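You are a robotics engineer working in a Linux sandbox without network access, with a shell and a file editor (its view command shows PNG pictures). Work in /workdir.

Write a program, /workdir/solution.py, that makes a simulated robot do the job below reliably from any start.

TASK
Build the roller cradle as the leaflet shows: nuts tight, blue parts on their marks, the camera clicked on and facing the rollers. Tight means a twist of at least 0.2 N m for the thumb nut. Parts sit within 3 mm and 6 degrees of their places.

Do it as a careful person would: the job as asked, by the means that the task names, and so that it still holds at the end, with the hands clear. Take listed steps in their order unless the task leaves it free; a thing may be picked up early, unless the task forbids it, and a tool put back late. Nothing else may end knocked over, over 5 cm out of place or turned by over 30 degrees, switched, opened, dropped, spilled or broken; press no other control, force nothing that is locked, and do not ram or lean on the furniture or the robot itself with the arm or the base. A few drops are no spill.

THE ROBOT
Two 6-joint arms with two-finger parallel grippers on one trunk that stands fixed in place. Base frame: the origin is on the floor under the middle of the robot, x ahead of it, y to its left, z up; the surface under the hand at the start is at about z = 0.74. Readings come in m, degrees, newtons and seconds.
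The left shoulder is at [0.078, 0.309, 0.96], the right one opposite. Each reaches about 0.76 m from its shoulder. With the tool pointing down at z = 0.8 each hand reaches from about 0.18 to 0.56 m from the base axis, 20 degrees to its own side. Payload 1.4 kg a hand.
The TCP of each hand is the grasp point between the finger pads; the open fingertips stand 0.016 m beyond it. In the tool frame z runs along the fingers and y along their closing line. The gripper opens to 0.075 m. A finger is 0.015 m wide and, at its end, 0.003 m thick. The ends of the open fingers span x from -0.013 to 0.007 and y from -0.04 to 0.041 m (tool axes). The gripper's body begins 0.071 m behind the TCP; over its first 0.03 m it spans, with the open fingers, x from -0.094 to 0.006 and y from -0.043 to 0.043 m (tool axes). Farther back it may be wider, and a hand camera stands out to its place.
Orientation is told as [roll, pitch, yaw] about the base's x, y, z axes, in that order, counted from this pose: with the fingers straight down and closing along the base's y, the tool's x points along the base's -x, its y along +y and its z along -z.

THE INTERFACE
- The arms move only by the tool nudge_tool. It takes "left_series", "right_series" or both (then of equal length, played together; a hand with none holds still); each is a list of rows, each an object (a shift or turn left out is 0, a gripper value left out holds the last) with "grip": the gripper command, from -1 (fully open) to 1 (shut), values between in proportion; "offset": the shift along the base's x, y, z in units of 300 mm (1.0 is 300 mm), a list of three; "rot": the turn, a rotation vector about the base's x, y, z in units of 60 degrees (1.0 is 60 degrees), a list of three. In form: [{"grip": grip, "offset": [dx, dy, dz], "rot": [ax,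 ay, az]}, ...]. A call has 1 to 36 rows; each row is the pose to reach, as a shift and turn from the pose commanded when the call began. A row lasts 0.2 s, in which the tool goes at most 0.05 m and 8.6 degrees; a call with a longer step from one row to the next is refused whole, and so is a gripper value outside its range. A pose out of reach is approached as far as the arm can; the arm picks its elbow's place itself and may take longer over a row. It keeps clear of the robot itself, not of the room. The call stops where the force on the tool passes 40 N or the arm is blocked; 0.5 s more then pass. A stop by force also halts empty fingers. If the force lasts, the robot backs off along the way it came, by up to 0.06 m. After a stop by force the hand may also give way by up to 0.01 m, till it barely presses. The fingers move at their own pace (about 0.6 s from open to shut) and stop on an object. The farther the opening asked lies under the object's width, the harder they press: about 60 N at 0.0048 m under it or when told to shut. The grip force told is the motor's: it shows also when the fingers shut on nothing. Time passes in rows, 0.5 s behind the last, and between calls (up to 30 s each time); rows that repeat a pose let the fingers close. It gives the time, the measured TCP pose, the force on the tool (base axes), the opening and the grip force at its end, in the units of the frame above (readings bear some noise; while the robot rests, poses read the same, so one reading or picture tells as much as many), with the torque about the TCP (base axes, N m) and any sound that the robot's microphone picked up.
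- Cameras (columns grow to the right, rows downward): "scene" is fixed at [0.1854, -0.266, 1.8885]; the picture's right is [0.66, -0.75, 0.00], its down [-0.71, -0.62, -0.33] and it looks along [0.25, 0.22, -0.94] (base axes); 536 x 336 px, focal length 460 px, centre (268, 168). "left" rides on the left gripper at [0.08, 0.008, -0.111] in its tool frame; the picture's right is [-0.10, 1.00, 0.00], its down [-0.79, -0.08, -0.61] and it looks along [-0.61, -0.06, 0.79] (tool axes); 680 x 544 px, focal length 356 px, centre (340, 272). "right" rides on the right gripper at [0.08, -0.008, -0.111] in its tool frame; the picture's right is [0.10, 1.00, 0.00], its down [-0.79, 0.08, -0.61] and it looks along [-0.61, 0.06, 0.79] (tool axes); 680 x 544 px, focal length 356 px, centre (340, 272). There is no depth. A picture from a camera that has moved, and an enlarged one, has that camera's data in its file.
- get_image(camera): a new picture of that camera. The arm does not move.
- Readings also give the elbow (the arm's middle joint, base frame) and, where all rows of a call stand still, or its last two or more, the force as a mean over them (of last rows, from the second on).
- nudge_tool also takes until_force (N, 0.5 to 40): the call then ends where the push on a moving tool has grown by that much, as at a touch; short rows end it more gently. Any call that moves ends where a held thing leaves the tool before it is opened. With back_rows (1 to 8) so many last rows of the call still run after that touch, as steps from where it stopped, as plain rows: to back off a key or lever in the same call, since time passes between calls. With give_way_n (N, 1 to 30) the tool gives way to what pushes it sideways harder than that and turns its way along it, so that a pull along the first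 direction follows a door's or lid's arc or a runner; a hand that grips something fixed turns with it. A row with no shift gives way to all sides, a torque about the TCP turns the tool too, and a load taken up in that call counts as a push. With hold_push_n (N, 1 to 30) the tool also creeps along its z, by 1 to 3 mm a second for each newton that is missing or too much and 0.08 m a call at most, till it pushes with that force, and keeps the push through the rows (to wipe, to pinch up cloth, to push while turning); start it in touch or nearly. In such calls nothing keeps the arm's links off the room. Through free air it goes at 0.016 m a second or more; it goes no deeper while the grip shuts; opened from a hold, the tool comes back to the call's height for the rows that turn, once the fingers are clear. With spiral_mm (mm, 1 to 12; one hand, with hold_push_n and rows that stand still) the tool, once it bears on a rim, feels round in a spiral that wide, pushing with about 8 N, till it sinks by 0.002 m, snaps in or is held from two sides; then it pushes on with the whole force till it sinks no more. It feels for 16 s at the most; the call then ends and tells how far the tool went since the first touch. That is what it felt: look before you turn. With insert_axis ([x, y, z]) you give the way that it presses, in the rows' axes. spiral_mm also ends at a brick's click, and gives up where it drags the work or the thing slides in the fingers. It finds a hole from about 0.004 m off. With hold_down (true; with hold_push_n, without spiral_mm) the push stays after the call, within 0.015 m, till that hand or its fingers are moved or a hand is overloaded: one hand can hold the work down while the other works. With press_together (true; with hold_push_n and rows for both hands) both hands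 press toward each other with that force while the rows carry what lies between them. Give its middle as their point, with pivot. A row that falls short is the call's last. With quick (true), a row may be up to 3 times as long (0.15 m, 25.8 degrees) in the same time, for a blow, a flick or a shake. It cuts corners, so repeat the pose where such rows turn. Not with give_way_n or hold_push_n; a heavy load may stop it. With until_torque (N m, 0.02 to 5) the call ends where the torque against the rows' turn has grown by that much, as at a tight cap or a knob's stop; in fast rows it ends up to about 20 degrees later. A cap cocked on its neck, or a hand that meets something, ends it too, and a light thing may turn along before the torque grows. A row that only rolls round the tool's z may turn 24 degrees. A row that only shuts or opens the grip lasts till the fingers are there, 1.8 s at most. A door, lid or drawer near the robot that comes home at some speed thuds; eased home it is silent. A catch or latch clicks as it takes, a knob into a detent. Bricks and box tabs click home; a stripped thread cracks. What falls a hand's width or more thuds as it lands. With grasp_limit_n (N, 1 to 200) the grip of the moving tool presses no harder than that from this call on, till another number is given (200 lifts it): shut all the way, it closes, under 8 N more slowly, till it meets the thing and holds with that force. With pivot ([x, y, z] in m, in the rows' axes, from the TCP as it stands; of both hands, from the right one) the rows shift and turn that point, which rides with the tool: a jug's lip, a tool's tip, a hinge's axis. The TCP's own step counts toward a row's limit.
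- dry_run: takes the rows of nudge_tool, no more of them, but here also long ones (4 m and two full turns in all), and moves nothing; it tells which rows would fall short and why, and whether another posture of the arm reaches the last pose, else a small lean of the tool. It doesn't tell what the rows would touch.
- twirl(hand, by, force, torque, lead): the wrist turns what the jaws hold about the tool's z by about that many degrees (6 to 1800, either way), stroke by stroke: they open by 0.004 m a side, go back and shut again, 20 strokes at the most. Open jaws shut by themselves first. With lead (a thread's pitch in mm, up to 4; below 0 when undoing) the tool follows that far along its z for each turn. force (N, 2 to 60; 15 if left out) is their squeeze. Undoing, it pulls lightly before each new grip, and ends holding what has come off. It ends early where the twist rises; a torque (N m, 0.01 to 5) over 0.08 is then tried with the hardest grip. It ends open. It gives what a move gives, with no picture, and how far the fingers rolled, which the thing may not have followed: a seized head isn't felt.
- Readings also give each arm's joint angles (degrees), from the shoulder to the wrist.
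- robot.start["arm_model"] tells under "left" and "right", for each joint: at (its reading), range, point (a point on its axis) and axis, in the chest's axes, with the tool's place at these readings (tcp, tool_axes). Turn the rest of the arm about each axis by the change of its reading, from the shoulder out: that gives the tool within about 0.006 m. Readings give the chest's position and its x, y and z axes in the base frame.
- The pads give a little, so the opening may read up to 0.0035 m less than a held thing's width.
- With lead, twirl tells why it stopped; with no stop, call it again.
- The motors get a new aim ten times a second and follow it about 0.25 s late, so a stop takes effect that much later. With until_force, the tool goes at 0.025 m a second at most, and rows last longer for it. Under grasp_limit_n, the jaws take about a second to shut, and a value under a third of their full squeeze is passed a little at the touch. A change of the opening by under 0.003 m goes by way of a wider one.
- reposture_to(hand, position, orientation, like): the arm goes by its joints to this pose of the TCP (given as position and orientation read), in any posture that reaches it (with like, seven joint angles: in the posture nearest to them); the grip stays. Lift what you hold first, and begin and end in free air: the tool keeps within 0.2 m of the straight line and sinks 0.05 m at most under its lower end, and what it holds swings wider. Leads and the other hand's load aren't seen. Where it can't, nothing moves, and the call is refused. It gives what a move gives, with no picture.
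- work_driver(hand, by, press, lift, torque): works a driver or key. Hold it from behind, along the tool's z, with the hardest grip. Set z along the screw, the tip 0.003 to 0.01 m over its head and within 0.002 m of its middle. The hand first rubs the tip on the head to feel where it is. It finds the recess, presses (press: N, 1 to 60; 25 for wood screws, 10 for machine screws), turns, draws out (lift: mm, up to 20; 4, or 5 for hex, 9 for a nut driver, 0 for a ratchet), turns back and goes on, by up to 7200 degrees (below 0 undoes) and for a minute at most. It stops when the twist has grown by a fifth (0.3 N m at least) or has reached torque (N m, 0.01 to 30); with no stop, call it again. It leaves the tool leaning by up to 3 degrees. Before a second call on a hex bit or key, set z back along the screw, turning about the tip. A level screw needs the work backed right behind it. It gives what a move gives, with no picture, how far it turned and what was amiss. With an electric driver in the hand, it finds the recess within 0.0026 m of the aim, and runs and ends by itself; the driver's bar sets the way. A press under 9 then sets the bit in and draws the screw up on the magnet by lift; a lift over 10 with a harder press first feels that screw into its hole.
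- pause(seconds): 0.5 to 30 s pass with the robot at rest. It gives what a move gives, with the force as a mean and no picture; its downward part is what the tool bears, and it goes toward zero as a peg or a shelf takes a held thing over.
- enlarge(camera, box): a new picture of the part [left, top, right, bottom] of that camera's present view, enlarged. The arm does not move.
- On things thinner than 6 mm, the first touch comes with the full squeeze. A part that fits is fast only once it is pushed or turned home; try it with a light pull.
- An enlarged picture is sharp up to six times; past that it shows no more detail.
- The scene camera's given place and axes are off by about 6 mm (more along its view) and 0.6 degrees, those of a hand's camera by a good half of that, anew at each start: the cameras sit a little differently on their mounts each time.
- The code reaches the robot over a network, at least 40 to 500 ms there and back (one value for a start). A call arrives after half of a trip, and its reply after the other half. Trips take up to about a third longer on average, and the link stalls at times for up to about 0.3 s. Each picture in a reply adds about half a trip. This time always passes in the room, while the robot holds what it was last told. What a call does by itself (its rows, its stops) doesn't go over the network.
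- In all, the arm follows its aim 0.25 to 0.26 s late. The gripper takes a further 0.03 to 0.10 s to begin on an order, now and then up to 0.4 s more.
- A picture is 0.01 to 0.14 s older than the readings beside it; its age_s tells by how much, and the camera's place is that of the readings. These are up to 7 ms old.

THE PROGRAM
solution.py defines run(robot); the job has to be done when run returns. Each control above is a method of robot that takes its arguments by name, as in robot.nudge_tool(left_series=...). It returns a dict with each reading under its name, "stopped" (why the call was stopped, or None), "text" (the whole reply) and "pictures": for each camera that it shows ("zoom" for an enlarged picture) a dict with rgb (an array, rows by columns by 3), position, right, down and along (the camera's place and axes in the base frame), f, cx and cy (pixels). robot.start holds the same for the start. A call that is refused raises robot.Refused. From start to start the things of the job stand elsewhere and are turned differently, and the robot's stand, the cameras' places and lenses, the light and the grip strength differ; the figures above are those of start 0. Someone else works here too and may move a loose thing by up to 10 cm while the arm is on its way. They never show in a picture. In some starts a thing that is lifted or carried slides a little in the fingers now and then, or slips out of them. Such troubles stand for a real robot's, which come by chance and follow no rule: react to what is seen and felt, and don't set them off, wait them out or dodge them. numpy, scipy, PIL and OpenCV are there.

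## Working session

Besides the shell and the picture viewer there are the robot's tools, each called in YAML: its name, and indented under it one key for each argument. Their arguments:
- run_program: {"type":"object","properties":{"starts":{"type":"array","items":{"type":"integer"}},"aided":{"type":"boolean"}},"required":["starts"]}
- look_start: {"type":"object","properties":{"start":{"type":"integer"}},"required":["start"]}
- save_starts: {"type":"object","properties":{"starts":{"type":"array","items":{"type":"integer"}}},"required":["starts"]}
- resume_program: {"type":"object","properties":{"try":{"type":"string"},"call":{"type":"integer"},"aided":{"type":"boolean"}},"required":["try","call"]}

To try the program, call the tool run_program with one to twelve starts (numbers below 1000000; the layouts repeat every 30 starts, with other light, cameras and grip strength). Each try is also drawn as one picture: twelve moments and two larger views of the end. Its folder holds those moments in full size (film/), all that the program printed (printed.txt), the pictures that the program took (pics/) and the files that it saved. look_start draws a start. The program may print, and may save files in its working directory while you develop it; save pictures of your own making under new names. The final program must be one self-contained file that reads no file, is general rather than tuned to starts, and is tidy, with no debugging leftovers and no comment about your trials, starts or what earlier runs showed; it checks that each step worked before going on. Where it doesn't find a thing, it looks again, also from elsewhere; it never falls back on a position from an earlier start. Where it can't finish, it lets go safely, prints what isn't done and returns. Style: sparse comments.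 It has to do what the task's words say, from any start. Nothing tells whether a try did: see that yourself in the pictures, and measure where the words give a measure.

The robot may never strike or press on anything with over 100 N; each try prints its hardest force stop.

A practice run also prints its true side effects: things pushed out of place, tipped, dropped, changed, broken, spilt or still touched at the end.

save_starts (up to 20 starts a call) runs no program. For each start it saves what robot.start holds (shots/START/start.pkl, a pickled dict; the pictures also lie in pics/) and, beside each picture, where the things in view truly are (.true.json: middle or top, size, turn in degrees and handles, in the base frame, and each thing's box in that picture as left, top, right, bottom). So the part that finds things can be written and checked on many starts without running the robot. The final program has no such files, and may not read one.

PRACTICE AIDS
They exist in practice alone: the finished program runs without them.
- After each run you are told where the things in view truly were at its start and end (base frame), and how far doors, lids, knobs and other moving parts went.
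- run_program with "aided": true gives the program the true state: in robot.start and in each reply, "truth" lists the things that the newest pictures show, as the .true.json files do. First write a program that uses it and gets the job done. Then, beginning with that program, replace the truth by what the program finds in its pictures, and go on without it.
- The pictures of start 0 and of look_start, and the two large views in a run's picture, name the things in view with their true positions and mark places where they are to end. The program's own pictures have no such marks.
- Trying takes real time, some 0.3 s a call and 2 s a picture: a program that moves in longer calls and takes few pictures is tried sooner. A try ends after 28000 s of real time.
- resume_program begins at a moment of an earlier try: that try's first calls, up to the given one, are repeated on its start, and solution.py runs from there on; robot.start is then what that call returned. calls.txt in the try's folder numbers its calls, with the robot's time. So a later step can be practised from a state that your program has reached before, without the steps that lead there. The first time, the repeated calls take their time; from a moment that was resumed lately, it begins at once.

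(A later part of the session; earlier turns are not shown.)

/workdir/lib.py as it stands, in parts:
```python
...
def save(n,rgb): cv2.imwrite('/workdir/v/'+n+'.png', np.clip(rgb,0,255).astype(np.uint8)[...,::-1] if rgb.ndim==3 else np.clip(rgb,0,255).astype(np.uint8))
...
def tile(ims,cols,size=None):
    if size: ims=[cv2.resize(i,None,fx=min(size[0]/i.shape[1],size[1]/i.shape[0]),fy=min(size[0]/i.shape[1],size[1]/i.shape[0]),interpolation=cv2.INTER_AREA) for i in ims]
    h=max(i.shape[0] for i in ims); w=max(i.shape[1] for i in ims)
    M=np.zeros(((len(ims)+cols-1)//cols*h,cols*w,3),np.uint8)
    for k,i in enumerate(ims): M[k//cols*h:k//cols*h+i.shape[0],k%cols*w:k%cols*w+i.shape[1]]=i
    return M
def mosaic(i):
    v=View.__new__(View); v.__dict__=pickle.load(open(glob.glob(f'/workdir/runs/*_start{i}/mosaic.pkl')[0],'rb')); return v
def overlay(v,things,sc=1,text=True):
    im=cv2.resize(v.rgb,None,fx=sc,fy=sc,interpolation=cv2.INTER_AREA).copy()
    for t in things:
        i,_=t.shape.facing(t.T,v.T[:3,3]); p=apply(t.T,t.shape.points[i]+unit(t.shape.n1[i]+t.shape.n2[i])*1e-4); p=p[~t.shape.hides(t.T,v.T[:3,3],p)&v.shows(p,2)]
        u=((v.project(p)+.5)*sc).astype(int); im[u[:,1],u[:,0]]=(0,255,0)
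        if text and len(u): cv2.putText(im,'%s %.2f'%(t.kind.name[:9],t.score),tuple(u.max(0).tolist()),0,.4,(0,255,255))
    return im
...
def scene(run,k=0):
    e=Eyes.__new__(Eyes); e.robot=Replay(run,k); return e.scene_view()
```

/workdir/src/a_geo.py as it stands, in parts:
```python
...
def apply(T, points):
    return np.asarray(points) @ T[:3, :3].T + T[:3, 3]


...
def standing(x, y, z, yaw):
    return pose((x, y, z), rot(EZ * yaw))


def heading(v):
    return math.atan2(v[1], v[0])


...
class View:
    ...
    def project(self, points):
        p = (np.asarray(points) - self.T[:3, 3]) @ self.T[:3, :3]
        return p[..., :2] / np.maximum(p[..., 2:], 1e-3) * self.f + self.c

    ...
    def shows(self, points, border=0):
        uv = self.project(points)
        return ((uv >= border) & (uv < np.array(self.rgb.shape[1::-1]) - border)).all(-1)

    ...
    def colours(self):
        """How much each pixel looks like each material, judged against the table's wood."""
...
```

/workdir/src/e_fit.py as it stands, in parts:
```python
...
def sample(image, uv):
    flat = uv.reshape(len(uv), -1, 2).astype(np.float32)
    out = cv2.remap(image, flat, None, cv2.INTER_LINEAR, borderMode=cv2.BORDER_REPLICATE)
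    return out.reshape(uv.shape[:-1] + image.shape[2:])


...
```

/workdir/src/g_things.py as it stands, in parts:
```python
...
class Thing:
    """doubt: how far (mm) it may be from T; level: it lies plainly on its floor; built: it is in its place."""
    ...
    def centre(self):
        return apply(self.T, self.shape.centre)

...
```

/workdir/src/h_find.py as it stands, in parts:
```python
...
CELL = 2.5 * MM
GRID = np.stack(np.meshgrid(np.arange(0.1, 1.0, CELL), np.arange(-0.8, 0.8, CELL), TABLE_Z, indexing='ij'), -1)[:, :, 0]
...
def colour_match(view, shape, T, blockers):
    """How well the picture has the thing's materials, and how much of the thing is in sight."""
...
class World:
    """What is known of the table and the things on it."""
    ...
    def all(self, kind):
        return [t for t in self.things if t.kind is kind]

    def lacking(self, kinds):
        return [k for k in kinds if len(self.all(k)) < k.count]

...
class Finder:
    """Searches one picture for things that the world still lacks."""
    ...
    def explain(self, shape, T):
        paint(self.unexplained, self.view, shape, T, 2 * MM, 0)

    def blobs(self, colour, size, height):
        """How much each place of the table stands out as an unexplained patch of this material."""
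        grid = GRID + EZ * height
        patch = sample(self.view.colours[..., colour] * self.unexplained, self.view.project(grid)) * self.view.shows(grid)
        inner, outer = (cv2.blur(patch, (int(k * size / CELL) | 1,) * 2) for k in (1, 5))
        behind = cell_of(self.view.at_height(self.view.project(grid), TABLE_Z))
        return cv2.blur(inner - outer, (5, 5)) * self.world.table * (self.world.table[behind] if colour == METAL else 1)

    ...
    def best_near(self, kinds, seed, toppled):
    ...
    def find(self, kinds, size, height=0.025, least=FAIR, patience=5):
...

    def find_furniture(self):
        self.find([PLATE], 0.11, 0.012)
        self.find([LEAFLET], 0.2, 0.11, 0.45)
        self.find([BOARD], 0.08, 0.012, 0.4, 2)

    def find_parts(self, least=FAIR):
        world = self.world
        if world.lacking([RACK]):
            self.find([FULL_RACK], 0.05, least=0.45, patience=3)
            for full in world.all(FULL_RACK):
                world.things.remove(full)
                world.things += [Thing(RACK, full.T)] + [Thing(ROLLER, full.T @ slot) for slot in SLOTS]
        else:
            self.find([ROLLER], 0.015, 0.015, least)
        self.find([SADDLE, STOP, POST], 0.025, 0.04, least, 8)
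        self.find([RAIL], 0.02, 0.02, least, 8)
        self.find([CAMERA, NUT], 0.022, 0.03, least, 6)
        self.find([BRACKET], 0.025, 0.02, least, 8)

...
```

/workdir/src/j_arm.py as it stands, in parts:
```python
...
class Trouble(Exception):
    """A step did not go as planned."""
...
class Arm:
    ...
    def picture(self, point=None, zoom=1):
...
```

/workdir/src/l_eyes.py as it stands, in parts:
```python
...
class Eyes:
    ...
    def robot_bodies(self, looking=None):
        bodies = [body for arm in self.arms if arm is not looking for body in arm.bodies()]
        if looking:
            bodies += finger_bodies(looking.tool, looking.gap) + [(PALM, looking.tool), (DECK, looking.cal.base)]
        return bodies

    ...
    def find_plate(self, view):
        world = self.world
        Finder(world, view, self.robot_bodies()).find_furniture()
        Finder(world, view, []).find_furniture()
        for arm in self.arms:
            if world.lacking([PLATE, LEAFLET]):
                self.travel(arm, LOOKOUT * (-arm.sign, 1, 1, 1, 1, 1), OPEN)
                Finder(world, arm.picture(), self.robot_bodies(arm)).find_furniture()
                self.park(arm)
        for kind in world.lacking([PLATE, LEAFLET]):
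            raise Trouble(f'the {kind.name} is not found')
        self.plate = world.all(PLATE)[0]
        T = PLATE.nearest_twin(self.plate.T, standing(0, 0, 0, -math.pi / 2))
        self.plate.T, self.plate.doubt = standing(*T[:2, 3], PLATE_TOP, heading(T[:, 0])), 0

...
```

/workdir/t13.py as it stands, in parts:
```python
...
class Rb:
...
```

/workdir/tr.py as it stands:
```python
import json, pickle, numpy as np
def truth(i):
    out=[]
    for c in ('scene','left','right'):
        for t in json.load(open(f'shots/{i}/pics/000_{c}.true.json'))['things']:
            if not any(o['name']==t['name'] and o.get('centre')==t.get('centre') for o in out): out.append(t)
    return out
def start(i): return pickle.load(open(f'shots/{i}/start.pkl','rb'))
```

run_program:
  starts: [120,121,123,124,126,130,132,136,140,144,147,149]

```text
start 120: the program ran to its end; ended at 346 s after 184 calls; force stops 0; side effects: none; picture: runs/024_start120/film.png
truly, at the start (base frame, m): cradle bracket middle [0.374, 0.243, 0.76], turned 165.0 degrees; cradle bracket middle [0.455, 0.122, 0.76], turned -167.0 degrees; cradle bracket middle [0.66, -0.14, 0.76], turned 124.0 degrees; cradle bracket middle [0.723, -0.384, 0.76], turned -15.0 degrees; cradle rail middle [0.376, -0.254, 0.75], turned -105.0 degrees; roller saddle middle [0.526, 0.314, 0.767], turned 177.0 degrees; roller middle [0.465, -0.401, 0.77], turned -94.0 degrees; roller middle [0.515, -0.404, 0.77], turned -94.0 degrees; roller saddle middle [0.359, 0.127, 0.767], turned -143.0 degrees; roller middle [0.565, -0.408, 0.77], turned -94.0 degrees; roller middle [0.615, -0.411, 0.77], turned -94.0 degrees; end stop middle [0.36, 0.009, 0.79], turned -26.0 degrees; camera post middle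 [0.545, -0.313, 0.788], turned 77.0 degrees; thumb nut middle [0.579, 0.386, 0.766], turned -156.0 degrees; thumb nut middle [0.564, 0.053, 0.778], turned 176.0 degrees; thumb nut middle [0.674, 0.088, 0.766], turned 94.0 degrees
truly, at the end (base frame, m): cradle bracket middle [0.374, 0.243, 0.76], turned 165.0 degrees; cradle bracket middle [0.455, 0.122, 0.76], turned -167.0 degrees; cradle bracket middle [0.66, -0.14, 0.76], turned 124.0 degrees; cradle bracket middle [0.723, -0.384, 0.76], turned -15.0 degrees; cradle rail middle [0.376, -0.254, 0.75], turned -105.0 degrees; roller saddle middle [0.526, 0.314, 0.767], turned 177.0 degrees; roller middle [0.465, -0.401, 0.77], turned -94.0 degrees; roller middle [0.515, -0.404, 0.77], turned -94.0 degrees; roller saddle middle [0.359, 0.127, 0.767], turned -143.0 degrees; roller middle [0.565, -0.408, 0.77], turned -94.0 degrees; roller middle [0.615, -0.411, 0.77], turned -94.0 degrees; end stop middle [0.36, 0.009, 0.79], turned -26.0 degrees; camera post middle [0.545, -0.313, 0.788], turned 77.0 degrees; thumb nut middle [0.579, 0.386, 0.766], turned -156.0 degrees; thumb nut middle [0.564, 0.053, 0.778], turned 176.0 degrees; thumb nut middle [0.674, 0.088, 0.766], turned 94.0 degrees
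f len(S.troubles)>S.limit: raise Enough()
                                ^^^^^^^^^^^^^^
dev.Enough
['22 the leaflet is not found', '40 the leaflet is not found', '58 the leaflet is not found', '76 the leaflet is not found', '94 the leaflet is not found', '112 the leaflet is not found', '130 the leaflet is not found', '148 the leaflet is not found', '166 the leaflet is not found', '184 the leaflet is not found'] calls 184 pics 120 t 346 real 441 cpu 153 MB 355

start 121: the program ran to its end; ended at 2677 s after 1461 calls; force stops 1, the hardest at 40 N; side effects: none; picture: runs/024_start121/film.png
truly, at the start (base frame, m): cradle bracket middle [0.435, 0.041, 0.76], turned -104.0 degrees; cradle bracket middle [0.583, 0.169, 0.76], turned -148.0 degrees; cradle bracket middle [0.561, -0.356, 0.76], turned -148.0 degrees; cradle bracket middle [0.633, -0.321, 0.76], turned -102.0 degrees; cradle rail middle [0.338, -0.166, 0.75], turned -98.0 degrees; roller saddle middle [0.69, 0.052, 0.767], turned 57.0 degrees; roller middle [0.433, -0.459, 0.77], turned -126.0 degrees; roller middle [0.473, -0.488, 0.77], turned -126.0 degrees; roller saddle middle [0.443, 0.125, 0.767], turned 159.0 degrees; roller middle [0.514, -0.518, 0.77], turned -126.0 degrees; roller middle [0.554, -0.548, 0.77], turned -126.0 degrees; end stop middle [0.479, 0.203, 0.79], turned -173.0 degrees; camera post middle [0.372, -0.383, 0.788], turned 20.0 degrees; thumb nut middle [0.693, 0.356, 0.766], turned -1.0 degrees; thumb nut middle [0.4, 0.318, 0.766], turned 58.0 degrees; thumb nut middle [0.543, -0.134, 0.778], turned -161.0 degrees
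truly, at the end (base frame, m): cradle bracket middle [0.519, -0.195, 0.772], turned 90.0 degrees; cradle bracket middle [0.519, -0.005, 0.772], turned 90.0 degrees; cradle bracket middle [0.58, -0.195, 0.772], turned -90.0 degrees; cradle bracket middle [0.581, -0.005, 0.772], turned -91.0 degrees; cradle rail middle [0.55, -0.101, 0.762], turned -90.0 degrees; roller saddle middle [0.55, -0.059, 0.78], turned 90.0 degrees; roller middle [0.573, -0.058, 0.802], turned -89.0 degrees; roller middle [0.527, -0.143, 0.802], turned -90.0 degrees; roller saddle middle [0.55, -0.143, 0.78], turned 90.0 degrees; roller middle [0.527, -0.059, 0.802], turned -89.0 degrees; roller middle [0.573, -0.143, 0.802], turned -90.0 degrees; end stop middle [0.55, 0.038, 0.803], turned -90.0 degrees; camera post middle [0.549, -0.238, 0.801], turned 90.0 degrees; thumb nut middle [0.586, 0.008, 0.783], turned -12.0 degrees; thumb nut middle [0.514, 0.008, 0.783], turned 48.0 degrees; thumb nut middle [0.586, -0.208, 0.783], turned -145.0 degrees
f len(S.troubles)>S.limit: raise Enough()
                                ^^^^^^^^^^^^^^
dev.Enough
['883 stopped in row 1 (left hand): the force ', '885 out of reach', '887 the thumb nut is not where it was', '910 the thumb nut is not where it was', '933 the thumb nut is not where it was', '956 the thumb nut is not where it was', '1452 no grasp reaches the camera', '1455 no grasp reaches the camera', '1458 no grasp reaches the camera', '1461 no grasp reaches the camera'] calls 1461 pics 276 t 2676 real 2618 cpu 143 MB 389

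start 123: the program ran to its end; ended at 1625 s after 1012 calls; force stops 0; side effects: none; picture: runs/024_start123/film.png
truly, at the start (base frame, m): cradle bracket middle [0.626, 0.342, 0.76], turned -94.0 degrees; cradle bracket middle [0.51, 0.139, 0.76], turned 32.0 degrees; cradle bracket middle [0.359, -0.411, 0.76], turned 163.0 degrees; cradle bracket middle [0.561, -0.388, 0.76], turned 115.0 degrees; cradle rail middle [0.307, 0.156, 0.75], turned 88.0 degrees; roller saddle middle [0.255, 0.073, 0.767], turned 166.0 degrees; roller middle [0.512, -0.49, 0.77], turned -86.0 degrees; roller middle [0.562, -0.487, 0.77], turned -86.0 degrees; roller saddle middle [0.54, 0.06, 0.767], turned -60.0 degrees; roller middle [0.612, -0.483, 0.77], turned -86.0 degrees; roller middle [0.662, -0.48, 0.77], turned -86.0 degrees; end stop middle [0.309, -0.126, 0.79], turned 29.0 degrees; camera post middle [0.37, -0.281, 0.788], turned -105.0 degrees; thumb nut middle [0.45, 0.357, 0.766], turned -140.0 degrees; thumb nut middle [0.591, 0.199, 0.766], turned 174.0 degrees; thumb nut middle [0.516, 0.286, 0.778], turned -61.0 degrees
truly, at the end (base frame, m): cradle bracket middle [0.481, -0.005, 0.772], turned -90.0 degrees; cradle bracket middle [0.419, -0.005, 0.772], turned 90.0 degrees; cradle bracket middle [0.419, -0.195, 0.772], turned 89.0 degrees; cradle bracket middle [0.48, -0.195, 0.772], turned -90.0 degrees; cradle rail middle [0.45, -0.101, 0.762], turned 90.0 degrees; roller saddle middle [0.449, -0.143, 0.78], turned 90.0 degrees; roller middle [0.472, -0.142, 0.802], turned -91.0 degrees; roller middle [0.427, -0.058, 0.802], turned -90.0 degrees; roller saddle middle [0.45, -0.058, 0.78], turned -90.0 degrees; roller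 middle [0.472, -0.058, 0.802], turned -90.0 degrees; roller middle [0.426, -0.143, 0.802], turned -90.0 degrees; end stop middle [0.45, 0.039, 0.803], turned -90.0 degrees; camera post middle [0.45, -0.238, 0.801], turned -90.0 degrees; thumb nut middle [0.486, 0.008, 0.783], turned -132.0 degrees; thumb nut middle [0.414, -0.208, 0.783], turned 124.0 degrees; thumb nut middle [0.486, -0.208, 0.783], turned 176.0 degrees
The cradle is built.
['145 the bracket is not where it was'] calls 1012 pics 197 t 1625 real 1786 cpu 90 MB 405

start 124: the program ran to its end; ended at 1587 s after 670 calls; force stops 0; side effects: none; picture: runs/024_start124/film.png
truly, at the start (base frame, m): cradle bracket middle [0.269, 0.396, 0.76], turned 140.0 degrees; cradle bracket middle [0.337, 0.131, 0.76], turned -113.0 degrees; cradle bracket middle [0.474, -0.335, 0.76], turned -96.0 degrees; cradle bracket middle [0.384, -0.269, 0.76], turned 78.0 degrees; cradle rail middle [0.27, -0.101, 0.75], turned 89.0 degrees; roller saddle middle [0.342, 0.362, 0.767], turned 0.0 degrees; roller middle [0.41, -0.496, 0.77], turned -71.0 degrees; roller middle [0.458, -0.48, 0.77], turned -71.0 degrees; roller saddle middle [0.442, 0.4, 0.767], turned 159.0 degrees; roller middle [0.505, -0.464, 0.77], turned -71.0 degrees; roller middle [0.553, -0.448, 0.77], turned -71.0 degrees; end stop middle [0.331, 0.213, 0.79], turned 162.0 degrees; camera post middle [0.351, -0.367, 0.788], turned -144.0 degrees; thumb nut middle [0.585, 0.326, 0.766], turned -96.0 degrees; thumb nut middle [0.519, 0.18, 0.766], turned -52.0 degrees; thumb nut middle [0.33, 0.022, 0.766], turned 165.0 degrees
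truly, at the end (base frame, m): cradle bracket middle [0.419, 0.045, 0.772], turned 90.0 degrees; cradle bracket middle [0.481, 0.045, 0.772], turned -90.0 degrees; cradle bracket middle [0.481, -0.145, 0.772], turned -89.0 degrees; cradle bracket middle [0.419, -0.145, 0.772], turned 89.0 degrees; cradle rail middle [0.27, -0.101, 0.75], turned 89.0 degrees; roller saddle middle [0.342, 0.362, 0.767], turned 0.0 degrees; roller middle [0.41, -0.496, 0.77], turned -71.0 degrees; roller middle [0.458, -0.48, 0.77], turned -71.0 degrees; roller saddle middle [0.442, 0.4, 0.767], turned 159.0 degrees; roller middle [0.505, -0.464, 0.77], turned -71.0 degrees; roller middle [0.553, -0.448, 0.77], turned -71.0 degrees; end stop middle [0.331, 0.213, 0.79], turned 162.0 degrees; camera post middle [0.351, -0.367, 0.788], turned -144.0 degrees; thumb nut middle [0.414, 0.058, 0.783], turned -73.0 degrees; thumb nut middle [0.519, 0.18, 0.766], turned -52.0 degrees; thumb nut middle [0.486, -0.158, 0.783], turned -168.0 degrees
f len(S.troubles)>S.limit: raise Enough()
                                ^^^^^^^^^^^^^^
dev.Enough
['479 the thumb nut is not where it was', '502 the thumb nut is not where it was', '523 the thumb nut is not where it was', '544 the thumb nut is not where it was', '565 the thumb nut is not where it was', '586 the thumb nut is not where it was', '607 the thumb nut is not where it was', '628 the thumb nut is not where it was', '649 the thumb nut is not where it was', '670 the thumb nut is not where it was'] calls 670 pics 225 t 1586 real 1777 cpu 286 MB 548

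start 126: the program ran to its end; ended at 2116 s after 1427 calls; force stops 0; side effects: none; picture: runs/024_start126/film.png
truly, at the start (base frame, m): cradle bracket middle [0.668, 0.35, 0.76], turned 9.0 degrees; cradle bracket middle [0.334, 0.169, 0.76], turned -32.0 degrees; cradle bracket middle [0.406, -0.289, 0.76], turned 22.0 degrees; cradle bracket middle [0.278, -0.259, 0.76], turned -178.0 degrees; cradle rail middle [0.266, -0.049, 0.75], turned 87.0 degrees; roller saddle middle [0.304, 0.405, 0.767], turned -40.0 degrees; roller middle [0.41, -0.469, 0.77], turned -72.0 degrees; roller middle [0.458, -0.454, 0.77], turned -72.0 degrees; roller saddle middle [0.495, 0.402, 0.767], turned 125.0 degrees; roller middle [0.506, -0.439, 0.77], turned -72.0 degrees; roller middle [0.553, -0.424, 0.77], turned -72.0 degrees; end stop middle [0.331, 0.297, 0.79], turned -2.0 degrees; camera post middle [0.266, -0.514, 0.788], turned -51.0 degrees; thumb nut middle [0.512, 0.167, 0.766], turned 127.0 degrees; thumb nut middle [0.39, 0.324, 0.766], turned -34.0 degrees; thumb nut middle [0.282, 0.258, 0.766], turned 114.0 degrees
truly, at the end (base frame, m): cradle bracket middle [0.481, -0.145, 0.772], turned -90.0 degrees; cradle bracket middle [0.481, 0.045, 0.772], turned -90.0 degrees; cradle bracket middle [0.419, 0.045, 0.772], turned 90.0 degrees; cradle bracket middle [0.419, -0.145, 0.772], turned 90.0 degrees; cradle rail middle [0.45, -0.05, 0.762], turned 90.0 degrees; roller saddle middle [0.45, -0.092, 0.78], turned -90.0 degrees; roller middle [0.472, -0.009, 0.802], turned -91.0 degrees; roller middle [0.427, -0.008, 0.802], turned -90.0 degrees; roller saddle middle [0.45, -0.008, 0.78], turned 89.0 degrees; roller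 middle [0.473, -0.092, 0.802], turned -90.0 degrees; roller middle [0.427, -0.092, 0.802], turned -90.0 degrees; end stop middle [0.45, 0.088, 0.803], turned -90.0 degrees; camera post middle [0.45, -0.187, 0.801], turned -90.0 degrees; thumb nut middle [0.414, -0.158, 0.783], turned 36.0 degrees; thumb nut middle [0.486, 0.058, 0.783], turned -61.0 degrees; thumb nut middle [0.486, -0.158, 0.783], turned 64.0 degrees
The cradle is built.
['121 the bracket is not where it was', '696 the rail does not go in', '791 the rail does not go in', '875 the rail does not go in', '951 the rail does not go in'] calls 1427 pics 296 t 2116 real 2421 cpu 103 MB 399

start 130: the program ran to its end; ended at 2038 s after 1288 calls; force stops 0; side effects: none; picture: runs/024_start130/film.png
truly, at the start (base frame, m): cradle bracket middle [0.559, 0.201, 0.76], turned -118.0 degrees; cradle bracket middle [0.432, 0.17, 0.76], turned -98.0 degrees; cradle bracket middle [0.532, -0.285, 0.76], turned 14.0 degrees; cradle bracket middle [0.376, -0.257, 0.76], turned 85.0 degrees; cradle rail middle [0.333, -0.031, 0.75], turned 90.0 degrees; roller saddle middle [0.594, -0.017, 0.767], turned 120.0 degrees; roller middle [0.382, -0.385, 0.77], turned -87.0 degrees; roller middle [0.432, -0.383, 0.77], turned -87.0 degrees; roller saddle middle [0.318, 0.345, 0.767], turned -76.0 degrees; roller middle [0.482, -0.38, 0.77], turned -87.0 degrees; roller middle [0.532, -0.378, 0.77], turned -87.0 degrees; end stop middle [0.374, 0.258, 0.79], turned 28.0 degrees; camera post middle [0.694, -0.355, 0.788], turned -48.0 degrees; thumb nut middle [0.639, 0.366, 0.766], turned -76.0 degrees; thumb nut middle [0.429, 0.422, 0.766], turned 10.0 degrees; thumb nut middle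 [0.345, 0.19, 0.766], turned -98.0 degrees
truly, at the end (base frame, m): cradle bracket middle [0.469, 0.045, 0.772], turned 90.0 degrees; cradle bracket middle [0.531, 0.045, 0.772], turned -90.0 degrees; cradle bracket middle [0.469, -0.146, 0.772], turned 90.0 degrees; cradle bracket middle [0.53, -0.145, 0.772], turned -90.0 degrees; cradle rail middle [0.5, -0.05, 0.762], turned 90.0 degrees; roller saddle middle [0.5, -0.092, 0.78], turned 90.0 degrees; roller middle [0.523, -0.092, 0.802], turned -91.0 degrees; roller middle [0.477, -0.009, 0.802], turned -90.0 degrees; roller saddle middle [0.5, -0.009, 0.78], turned -90.0 degrees; roller middle [0.523, -0.009, 0.802], turned -90.0 degrees; roller middle [0.476, -0.092, 0.802], turned -90.0 degrees; end stop middle [0.5, 0.089, 0.803], turned -90.0 degrees; camera post middle [0.499, -0.189, 0.801], turned -90.0 degrees; thumb nut middle [0.464, -0.158, 0.783], turned -112.0 degrees; thumb nut middle [0.464, 0.058, 0.783], turned -47.0 degrees; thumb nut middle [0.536, -0.158, 0.783], turned -134.0 degrees
The cradle is built.
['779 the rail does not go in'] calls 1288 pics 236 t 2038 real 2264 cpu 86 MB 304

start 132: the program ran to its end; ended at 1457 s after 648 calls; force stops 0; side effects: none; picture: runs/024_start132/film.png
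truly, at the start (base frame, m): cradle bracket middle [0.493, 0.485, 0.76], turned -9.0 degrees; cradle bracket middle [0.672, 0.1, 0.76], turned -8.0 degrees; cradle bracket middle [0.429, -0.206, 0.76], turned -168.0 degrees; cradle bracket middle [0.53, -0.202, 0.76], turned 166.0 degrees; cradle rail middle [0.409, 0.005, 0.75], turned 82.0 degrees; roller saddle middle [0.38, 0.452, 0.767], turned 152.0 degrees; roller middle [0.433, -0.323, 0.77], turned -120.0 degrees; roller middle [0.476, -0.348, 0.77], turned -120.0 degrees; roller saddle middle [0.667, 0.251, 0.767], turned 93.0 degrees; roller middle [0.52, -0.372, 0.77], turned -120.0 degrees; roller middle [0.563, -0.397, 0.77], turned -120.0 degrees; end stop middle [0.376, 0.258, 0.79], turned -30.0 degrees; camera post middle [0.344, 0.074, 0.788], turned -153.0 degrees; thumb nut middle [0.386, 0.337, 0.766], turned 161.0 degrees; thumb nut middle [0.738, 0.392, 0.766], turned 64.0 degrees; thumb nut middle [0.564, 0.306, 0.766], turned -73.0 degrees
truly, at the end (base frame, m): cradle bracket middle [0.519, 0.145, 0.772], turned 90.0 degrees; cradle bracket middle [0.58, 0.145, 0.772], turned -90.0 degrees; cradle bracket middle [0.581, -0.045, 0.772], turned -89.0 degrees; cradle bracket middle [0.519, -0.045, 0.772], turned 91.0 degrees; cradle rail middle [0.409, 0.005, 0.75], turned 82.0 degrees; roller saddle middle [0.38, 0.452, 0.767], turned 152.0 degrees; roller middle [0.433, -0.323, 0.77], turned -120.0 degrees; roller middle [0.476, -0.348, 0.77], turned -120.0 degrees; roller saddle middle [0.667, 0.251, 0.767], turned 93.0 degrees; roller middle [0.52, -0.372, 0.77], turned -120.0 degrees; roller middle [0.563, -0.397, 0.77], turned -120.0 degrees; end stop middle [0.376, 0.258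, 0.79], turned -30.0 degrees; camera post middle [0.344, 0.074, 0.788], turned -153.0 degrees; thumb nut middle [0.586, 0.158, 0.783], turned 160.0 degrees; thumb nut middle [0.738, 0.392, 0.766], turned 64.0 degrees; thumb nut middle [0.564, 0.306, 0.766], turned -73.0 degrees
f len(S.troubles)>S.limit: raise Enough()
                                ^^^^^^^^^^^^^^
dev.Enough
['211 stopped in row 15 (right hand): the held', '464 the thumb nut is not where it was', '487 the thumb nut is not where it was', '510 the thumb nut is not where it was', '533 the thumb nut is not where it was', '556 the thumb nut is not where it was', '579 the thumb nut is not where it was', '602 the thumb nut is not where it was', '625 the thumb nut is not where it was', '648 the thumb nut is not where it was'] calls 648 pics 195 t 1456 real 1463 cpu 133 MB 293

start 136: the program ran to its end; ended at 1837 s after 1136 calls; force stops 0; side effects: none; picture: runs/024_start136/film.png
truly, at the start (base frame, m): cradle bracket middle [0.343, 0.342, 0.76], turned -120.0 degrees; cradle bracket middle [0.61, 0.046, 0.76], turned -168.0 degrees; cradle bracket middle [0.704, -0.506, 0.76], turned 33.0 degrees; cradle bracket middle [0.556, -0.337, 0.76], turned 156.0 degrees; cradle rail middle [0.354, -0.055, 0.75], turned 63.0 degrees; roller saddle middle [0.6, -0.042, 0.767], turned 102.0 degrees; roller middle [0.411, -0.478, 0.77], turned -95.0 degrees; roller middle [0.461, -0.482, 0.77], turned -95.0 degrees; roller saddle middle [0.425, 0.365, 0.767], turned 44.0 degrees; roller middle [0.51, -0.487, 0.77], turned -95.0 degrees; roller middle [0.56, -0.491, 0.77], turned -95.0 degrees; end stop middle [0.4, 0.265, 0.79], turned -135.0 degrees; camera post middle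 [0.355, -0.29, 0.788], turned 92.0 degrees; thumb nut middle [0.281, 0.239, 0.766], turned 136.0 degrees; thumb nut middle [0.649, 0.365, 0.766], turned 134.0 degrees; thumb nut middle [0.646, 0.26, 0.766], turned -66.0 degrees
truly, at the end (base frame, m): cradle bracket middle [0.531, -0.005, 0.772], turned -90.0 degrees; cradle bracket middle [0.47, -0.005, 0.772], turned 89.0 degrees; cradle bracket middle [0.469, -0.195, 0.772], turned 90.0 degrees; cradle bracket middle [0.53, -0.195, 0.772], turned -90.0 degrees; cradle rail middle [0.5, -0.101, 0.762], turned 90.0 degrees; roller saddle middle [0.5, -0.143, 0.78], turned 89.0 degrees; roller middle [0.477, -0.143, 0.802], turned -91.0 degrees; roller middle [0.477, -0.058, 0.802], turned -90.0 degrees; roller saddle middle [0.5, -0.058, 0.78], turned 90.0 degrees; roller middle [0.522, -0.143, 0.802], turned -91.0 degrees; roller middle [0.523, -0.057, 0.802], turned -91.0 degrees; end stop middle [0.5, 0.038, 0.803], turned -90.0 degrees; camera post middle [0.499, -0.238, 0.801], turned 89.0 degrees; thumb nut middle [0.536, -0.208, 0.783], turned 82.0 degrees; thumb nut middle [0.536, 0.008, 0.783], turned 82.0 degrees; thumb nut middle [0.464, -0.208, 0.783], turned -10.0 degrees
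The cradle is built.
['690 the rail is not where it was', '778 the saddle is not where it was', '787 the saddle is not where it was', '796 the saddle is not where it was'] calls 1136 pics 218 t 1837 real 2051 cpu 109 MB 359

start 140: the program ran to its end; ended at 1752 s after 918 calls; force stops 0; side effects: vc rail is still touched; picture: runs/024_start140/film.png
truly, at the start (base frame, m): cradle bracket middle [0.592, 0.219, 0.76], turned -9.0 degrees; cradle bracket middle [0.384, 0.023, 0.76], turned 109.0 degrees; cradle bracket middle [0.454, -0.279, 0.76], turned -179.0 degrees; cradle bracket middle [0.684, 0.042, 0.76], turned 41.0 degrees; cradle rail middle [0.45, -0.027, 0.75], turned 94.0 degrees; roller saddle middle [0.773, 0.201, 0.767], turned 11.0 degrees; roller middle [0.495, -0.381, 0.77], turned -88.0 degrees; roller middle [0.545, -0.379, 0.77], turned -88.0 degrees; roller saddle middle [0.488, 0.373, 0.767], turned -179.0 degrees; roller middle [0.595, -0.377, 0.77], turned -88.0 degrees; roller middle [0.645, -0.375, 0.77], turned -88.0 degrees; end stop middle [0.363, 0.278, 0.79], turned 167.0 degrees; camera post middle [0.543, -0.462, 0.788], turned 51.0 degrees; thumb nut middle [0.484, 0.195, 0.766], turned 174.0 degrees; thumb nut middle [0.478, 0.272, 0.766], turned -98.0 degrees; thumb nut middle [0.408, 0.391, 0.766], turned -136.0 degrees
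truly, at the end (base frame, m): cradle bracket middle [0.58, 0.095, 0.772], turned -90.0 degrees; cradle bracket middle [0.519, 0.095, 0.772], turned 92.0 degrees; cradle bracket middle [0.581, -0.095, 0.772], turned -89.0 degrees; cradle bracket middle [0.519, -0.095, 0.772], turned 90.0 degrees; cradle rail middle [0.543, 0.008, 0.8], turned 93.0 degrees; roller saddle middle [0.773, 0.201, 0.767], turned 11.0 degrees; roller middle [0.495, -0.381, 0.77], turned -88.0 degrees; roller middle [0.545, -0.379, 0.77], turned -88.0 degrees; roller saddle middle [0.488, 0.373, 0.767], turned -179.0 degrees; roller middle [0.595, -0.377, 0.77], turned -88.0 degrees; roller middle [0.645, -0.375, 0.77], turned -88.0 degrees; end stop middle [0.363, 0.278, 0.79], turned 167.0 degrees; camera post middle [0.543, -0.462, 0.788], turned 51.0 degrees; thumb nut middle [0.514, -0.108, 0.783], turned -169.0 degrees; thumb nut middle [0.586, 0.108, 0.783], turned -108.0 degrees; thumb nut middle [0.514, 0.108, 0.783], turned 163.0 degrees
f len(S.troubles)>S.limit: raise Enough()
                                ^^^^^^^^^^^^^^
dev.Enough
['192 the bracket is not in its place', '845 a place is out of reach', '918 a place is out of reach', '918 a place is out of reach', '918 a place is out of reach', '918 a place is out of reach', '918 a place is out of reach', '918 a place is out of reach', '918 a place is out of reach', '918 a place is out of reach'] calls 918 pics 138 t 1752 real 1873 cpu 78 MB 394

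start 144: the program ran to its end; ended at 2033 s after 1339 calls; force stops 0; side effects: none; picture: runs/024_start144/film.png
truly, at the start (base frame, m): cradle bracket middle [0.62, -0.123, 0.76], turned 124.0 degrees; cradle bracket middle [0.623, -0.029, 0.76], turned -56.0 degrees; cradle bracket middle [0.69, -0.379, 0.76], turned -58.0 degrees; cradle bracket middle [0.409, -0.634, 0.76], turned 85.0 degrees; cradle rail middle [0.368, -0.119, 0.75], turned -87.0 degrees; roller saddle middle [0.327, 0.301, 0.767], turned -67.0 degrees; roller middle [0.347, -0.448, 0.77], turned -64.0 degrees; roller middle [0.392, -0.426, 0.77], turned -64.0 degrees; roller saddle middle [0.302, 0.132, 0.767], turned -169.0 degrees; roller middle [0.437, -0.404, 0.77], turned -64.0 degrees; roller middle [0.482, -0.381, 0.77], turned -64.0 degrees; end stop middle [0.574, 0.094, 0.79], turned 45.0 degrees; camera post middle [0.295, -0.11, 0.788], turned 169.0 degrees; thumb nut middle [0.407, -0.031, 0.752], turned 104.0 degrees; thumb nut middle [0.515, 0.346, 0.766], turned -32.0 degrees; thumb nut middle [0.683, 0.193, 0.766], turned -111.0 degrees
truly, at the end (base frame, m): cradle bracket middle [0.469, -0.245, 0.772], turned 90.0 degrees; cradle bracket middle [0.531, -0.055, 0.772], turned -91.0 degrees; cradle bracket middle [0.469, -0.055, 0.772], turned 90.0 degrees; cradle bracket middle [0.53, -0.245, 0.772], turned -90.0 degrees; cradle rail middle [0.5, -0.15, 0.762], turned -90.0 degrees; roller saddle middle [0.5, -0.193, 0.78], turned 90.0 degrees; roller middle [0.476, -0.108, 0.802], turned -91.0 degrees; roller middle [0.476, -0.192, 0.802], turned -90.0 degrees; roller saddle middle [0.5, -0.108, 0.78], turned 89.0 degrees;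 roller middle [0.522, -0.193, 0.802], turned -90.0 degrees; roller middle [0.523, -0.109, 0.802], turned -91.0 degrees; end stop middle [0.5, -0.012, 0.803], turned -91.0 degrees; camera post middle [0.5, -0.289, 0.801], turned 90.0 degrees; thumb nut middle [0.464, -0.258, 0.783], turned -31.0 degrees; thumb nut middle [0.464, -0.042, 0.783], turned -40.0 degrees; thumb nut middle [0.536, -0.042, 0.783], turned -116.0 degrees
The cradle is built.
['270 the bracket does not go in', '281 the bracket is not where it was'] calls 1339 pics 239 t 2033 real 2226 cpu 116 MB 397

start 147: the program ran to its end; ended at 2069 s after 934 calls; force stops 0; side effects: none; picture: runs/024_start147/film.png
truly, at the start (base frame, m): cradle bracket middle [0.673, 0.219, 0.76], turned -59.0 degrees; cradle bracket middle [0.435, 0.211, 0.76], turned -88.0 degrees; cradle bracket middle [0.691, -0.315, 0.76], turned -6.0 degrees; cradle bracket middle [0.794, -0.347, 0.76], turned -17.0 degrees; cradle rail middle [0.426, -0.138, 0.75], turned 94.0 degrees; roller saddle middle [0.575, 0.232, 0.767], turned 37.0 degrees; roller middle [0.475, -0.366, 0.77], turned -107.0 degrees; roller middle [0.523, -0.38, 0.77], turned -107.0 degrees; roller saddle middle [0.559, 0.407, 0.767], turned -35.0 degrees; roller middle [0.571, -0.395, 0.77], turned -107.0 degrees; roller middle [0.618, -0.409, 0.77], turned -107.0 degrees; end stop middle [0.427, 0.376, 0.79], turned 83.0 degrees; camera post middle [0.362, -0.165, 0.788], turned -108.0 degrees; thumb nut middle [0.572, 0.084, 0.778], turned -162.0 degrees; thumb nut middle [0.665, 0.335, 0.778], turned -35.0 degrees; thumb nut middle [0.515, 0.48, 0.766], turned 78.0 degrees
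truly, at the end (base frame, m): cradle bracket middle [0.581, 0.095, 0.772], turned -90.0 degrees; cradle bracket middle [0.581, -0.095, 0.772], turned -90.0 degrees; cradle bracket middle [0.519, -0.095, 0.772], turned 91.0 degrees; cradle bracket middle [0.519, 0.095, 0.772], turned 90.0 degrees; cradle rail middle [0.426, -0.138, 0.75], turned 94.0 degrees; roller saddle middle [0.575, 0.232, 0.767], turned 37.0 degrees; roller middle [0.475, -0.366, 0.77], turned -107.0 degrees; roller middle [0.523, -0.38, 0.77], turned -107.0 degrees; roller saddle middle [0.559, 0.407, 0.767], turned -35.0 degrees; roller middle [0.571, -0.395, 0.77], turned -107.0 degrees; roller middle [0.618, -0.409, 0.77], turned -107.0 degrees; end stop middle [0.427, 0.376, 0.79], turned 83.0 degrees; camera post middle [0.362, -0.165, 0.788], turned -108.0 degrees; thumb nut middle [0.586, -0.108, 0.783], turned -125.0 degrees; thumb nut middle [0.514, -0.108, 0.783], turned -132.0 degrees; thumb nut middle [0.586, 0.108, 0.783], turned 104.0 degrees
f len(S.troubles)>S.limit: raise Enough()
                                ^^^^^^^^^^^^^^
dev.Enough
['379 the fingers do not get to the thumb nut', '909 the fingers do not get to the thumb nut', '932 no grasp reaches the rail', '933 no grasp reaches the rail', '934 no grasp reaches the rail', '934 no grasp reaches the rail', '934 no grasp reaches the rail', '934 no grasp reaches the rail', '934 no grasp reaches the rail', '934 no grasp reaches the rail'] calls 934 pics 131 t 2069 real 1915 cpu 84 MB 399

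start 149: the program ran to its end; ended at 2076 s after 1025 calls; force stops 0; side effects: none; picture: runs/024_start149/film.png
truly, at the start (base frame, m): cradle bracket middle [0.335, 0.19, 0.76], turned 94.0 degrees; cradle bracket middle [0.501, 0.474, 0.76], turned 117.0 degrees; cradle bracket middle [0.295, -0.367, 0.76], turned -80.0 degrees; cradle bracket middle [0.415, -0.441, 0.76], turned 94.0 degrees; cradle rail middle [0.387, -0.121, 0.75], turned -83.0 degrees; roller saddle middle [0.306, 0.277, 0.767], turned 151.0 degrees; roller middle [0.52, -0.409, 0.77], turned -109.0 degrees; roller middle [0.567, -0.426, 0.77], turned -109.0 degrees; roller saddle middle [0.587, 0.075, 0.767], turned -46.0 degrees; roller middle [0.615, -0.442, 0.77], turned -109.0 degrees; roller middle [0.662, -0.459, 0.77], turned -109.0 degrees; end stop middle [0.386, 0.291, 0.79], turned 115.0 degrees; camera post middle [0.616, -0.177, 0.788], turned 20.0 degrees; thumb nut middle [0.677, 0.342, 0.766], turned -135.0 degrees; thumb nut middle [0.414, 0.127, 0.752], turned -16.0 degrees; thumb nut middle [0.419, 0.442, 0.766], turned -44.0 degrees
truly, at the end (base frame, m): cradle bracket middle [0.469, 0.045, 0.772], turned 90.0 degrees; cradle bracket middle [0.531, 0.045, 0.772], turned -90.0 degrees; cradle bracket middle [0.469, -0.145, 0.772], turned 90.0 degrees; cradle bracket middle [0.531, -0.145, 0.772], turned -90.0 degrees; cradle rail middle [0.5, -0.049, 0.762], turned -90.0 degrees; roller saddle middle [0.5, -0.009, 0.78], turned 91.0 degrees; roller middle [0.518, -0.408, 0.77], turned -109.0 degrees; roller middle [0.565, -0.425, 0.77], turned -109.0 degrees; roller saddle middle [0.5, -0.092, 0.78], turned -90.0 degrees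; roller middle [0.477, -0.009, 0.802], turned -88.0 degrees; roller middle [0.522, -0.009, 0.802], turned -89.0 degrees; end stop middle [0.386, 0.291, 0.79], turned 115.0 degrees; camera post middle [0.616, -0.177, 0.788], turned 20.0 degrees; thumb nut middle [0.464, -0.158, 0.783], turned 6.0 degrees; thumb nut middle [0.536, -0.158, 0.783], turned -131.0 degrees; thumb nut middle [0.464, 0.058, 0.783], turned 16.0 degrees
f len(S.troubles)>S.limit: raise Enough()
                                ^^^^^^^^^^^^^^
dev.Enough
['22 the leaflet is not found', '1023 no grasp reaches the saddle', '1024 no grasp reaches the saddle', '1025 no grasp reaches the saddle', '1025 no grasp reaches the saddle', '1025 no grasp reaches the saddle', '1025 no grasp reaches the saddle', '1025 no grasp reaches the saddle', '1025 no grasp reaches the saddle', '1025 no grasp reaches the saddle'] calls 1025 pics 182 t 2076 real 2049 cpu 122 MB 356
```

```bash
cd /workdir; cat > t15.py <<'E'
from lib import *
ims=[]
for run in ('024_start120','024_start149','024_start123'):
    v=scene(run); w=World(); f=Finder(w,v,[]); f.find([PLATE],.11,.012)
    b=f.blobs(METAL,.2,.11); i,j=np.unravel_index(b.argmax(),b.shape); print(run,b.max(),GRID[i,j])
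    ts=f.best_near([LEAFLET],GRID[i,j]+EZ*.11,False); print([(round(t.score,2),t.centre.round(2),np.round(colour_match(v,*t.body,[]),2)) for t in ts])
    ims+= [overlay(v,w.things+ts,600/v.rgb.shape[1]), cv2.resize(np.dstack([b.clip(0,1)*255,w.table*80,w.bare*120]).astype(np.uint8)[::-1,::-1],(600,340))]
save('a',tile(ims,2))
E
python3 t15.py
```

```text
024_start120 0.7051467 [ 0.8375 -0.1475  0.74  ]
[(0, array([ 1.15, -0.09,  0.87]), array([0.97, 0.07])), (np.float64(0.14), array([ 0.85, -0.1 ,  0.87]), array([1., 1.])), (0, array([ 1.12, -0.28,  0.87]), array([0.95, 0.09])), (np.float64(0.17), array([ 0.72, -0.13,  0.87]), array([0.92, 1.  ]))]
024_start149 0.69556683 [0.76   0.0475 0.74  ]
[(np.float64(0.06), array([ 0.82, -0.04,  0.87]), array([0.94, 1.  ])), (np.float64(0.15), array([0.78, 0.07, 0.87]), array([0.98, 1.  ])), (0, array([0.95, 0.03, 0.87]), array([0.92, 0.29])), (0, array([0.97, 0.13, 0.87]), array([0.91, 0.19]))]
024_start123 0.7288704 [ 0.7325 -0.08    0.74  ]
[(np.float64(0.03), array([0.79, 0.09, 0.87]), array([0.88, 0.9 ])), (np.float64(0.6), array([ 0.7 , -0.09,  0.87]), array([0.93, 0.91])), (np.float64(0.03), array([ 0.76, -0.02,  0.87]), array([0.89, 1.  ])), (0, array([1.04, 0.04, 0.87]), array([1. , 0.1]))]
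```

View /workdir/v/a.png

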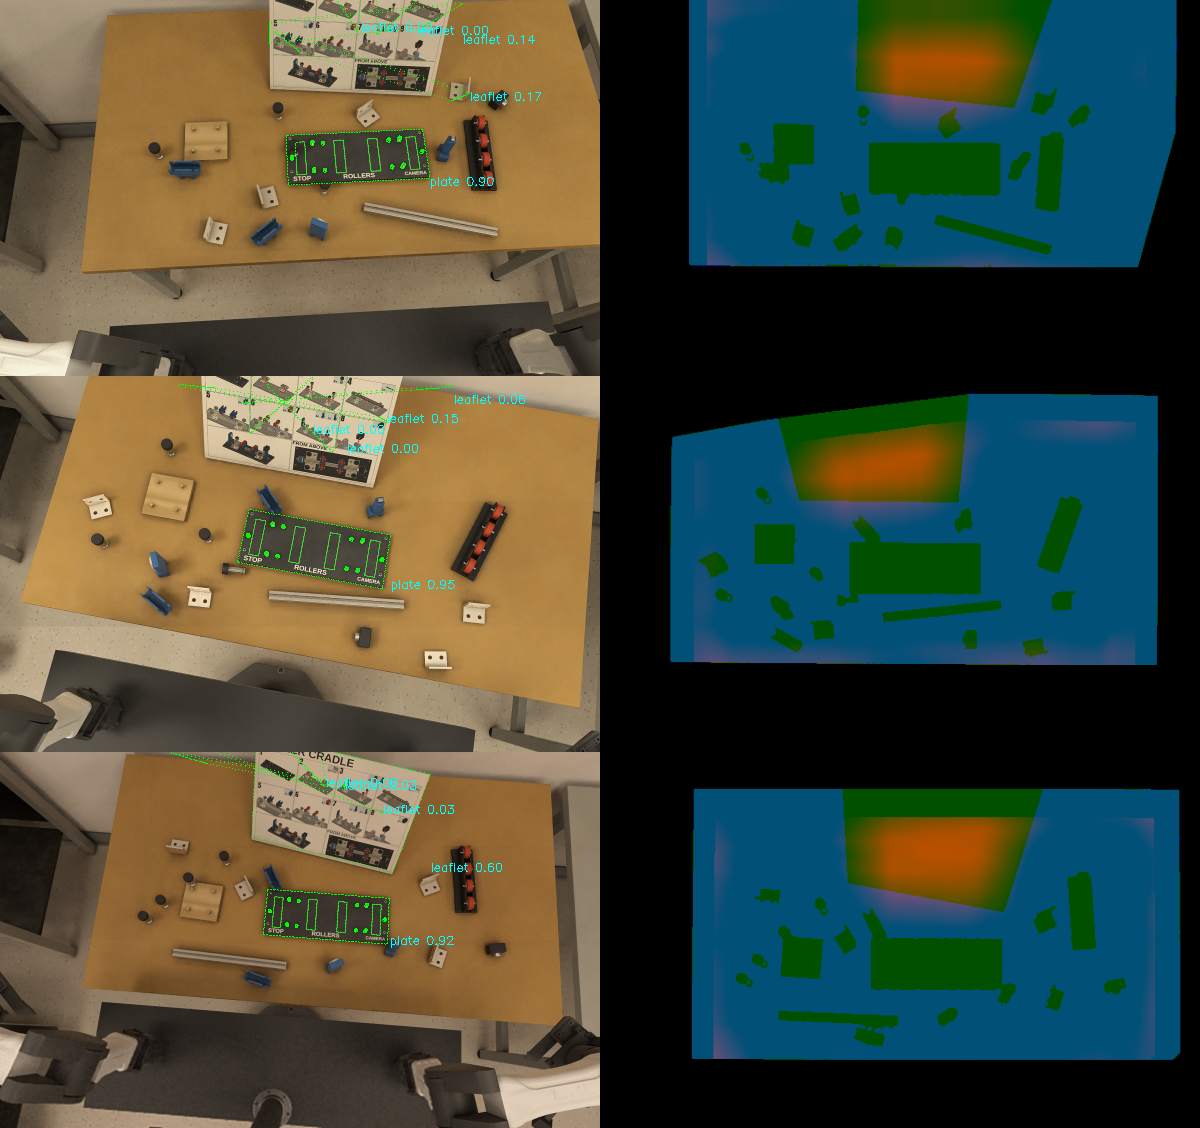

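```bash
cd /workdir && ./edit <<'E'
sub('src/h_find.py',
("    def find_furniture","    def find_parts"),
'''    def find_leaflet(self):
        """By the line on which it stands, since its top is often out of the picture."""
        view, world, found = self.view, self.world, []
        paper = (1 - 2 * view.colours[..., WOOD] - 0.4 * view.colours[..., BLACK]) * self.unexplained
        paper = sample(paper, view.project(GRID)) * view.shows(GRID) * world.table
        for yaw in np.arange(-80, 81, 2) * DEG:
            x, y = np.tensordot(rot(EZ * -yaw)[:2, :2], np.mgrid[-100:101, -100:101] * CELL / MM, 1)
            sheet, before = ((np.abs(x - middle) < 15) & (np.abs(y) < 212) for middle in (15, -15))
            score = cv2.filter2D(paper, -1, (sheet / sheet.sum() - before / before.sum()) / 2)
            found.append((score.max(), standing(*GRID[np.unravel_index(score.argmax(), score.shape)], yaw)))
        score, T = max(found, key=lambda f: f[0])
        if score > 0.65:
            world.things.append(Thing(LEAFLET, T, score=score))
            self.explain(LEAFLET.shape, T)

    def find_furniture(self):
        self.find([PLATE], 0.11, 0.012)
        if self.world.lacking([LEAFLET]):
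            self.find_leaflet()
        self.find([BOARD], 0.08, 0.012, 0.4, 2)

''')
sub('src/l_eyes.py',"""        for kind in world.lacking([PLATE, LEAFLET]):
            raise Trouble(f'the {kind.name} is not found')
""","""        if world.lacking([PLATE]):
            raise Trouble('the plate is not found')
""")
E
cat > t15.py <<'E'
from lib import *
from t13 import Rb,start
r=Rb(); r.start=start(0); job=Job(r)
for a in job.arms: a.q=a.home
ims=[]
for run in sorted(glob.glob('runs/024*')+glob.glob('runs/015*'))+[21,7,37,67]:
    v=scene(run[5:]) if type(run) is str else mosaic(run); w=World()
    for b in (job.robot_bodies(),[]): Finder(w,v,b).find_furniture()
    print(run,[(t.kind.name,round(float(t.score),2)) for t in w.things],[int(heading(t.T[:,0])/DEG) for t in w.all(LEAFLET)])
    im=cv2.resize(v.rgb,(320,200),interpolation=cv2.INTER_AREA)
    for t in w.things: cv2.polylines(im,[cv2.convexHull((v.project(apply(t.T,t.shape.solids[0].corners))*320/v.rgb.shape[1]).astype(np.int32))],True,(0,255,0))
    ims.append(im)
save('a',tile(ims,4))
E
python3 t15.py
```

```text
runs/015_start31 [('plate', 0.94), ('leaflet', 0.9), ('board', 0.73)] [10]
runs/015_start35 [('plate', 0.9), ('leaflet', 0.9), ('board', 0.74)] [2]
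runs/015_start36 [('leaflet', 0.93), ('board', 0.62), ('plate', 0.69)] [0]
runs/015_start38 [('plate', 0.95), ('leaflet', 0.89), ('board', 0.57)] [-2]
runs/024_start120 [('plate', 0.9), ('leaflet', 0.92), ('board', 0.82)] [-6]
runs/024_start121 [('plate', 0.88), ('leaflet', 0.93), ('board', 0.68)] [10]
runs/024_start123 [('plate', 0.92), ('leaflet', 0.92), ('board', 0.57)] [-10]
runs/024_start124 [('plate', 0.86), ('leaflet', 0.93), ('board', 0.76)] [16]
runs/024_start126 [('plate', 0.96), ('leaflet', 0.93), ('board', 0.75)] [0]
runs/024_start130 [('plate', 0.93), ('leaflet', 0.87), ('board', 0.67)] [0]
runs/024_start132 [('plate', 0.95), ('leaflet', 0.9), ('board', 0.73)] [-10]
runs/024_start136 [('plate', 0.92), ('leaflet', 0.91), ('board', 0.7)] [-8]
runs/024_start140 [('plate', 0.97), ('leaflet', 0.91), ('board', 0.7)] [0]
runs/024_start144 [('plate', 0.79), ('leaflet', 0.87), ('board', 0.64)] [-4]
runs/024_start147 [('plate', 0.91), ('leaflet', 0.92), ('board', 0.63)] [0]
runs/024_start149 [('plate', 0.95), ('leaflet', 0.92), ('board', 0.71)] [0]
21 [('plate', 0.92), ('leaflet', 0.93), ('board', 0.82)] [-6]
7 [('plate', 0.8), ('leaflet', 0.84), ('board', 0.69)] [-10]
37 [('plate', 0.96), ('leaflet', 0.87), ('board', 0.82)] [-10]
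67 [('plate', 0.96), ('leaflet', 0.86), ('board', 0.73)] [-10]
```

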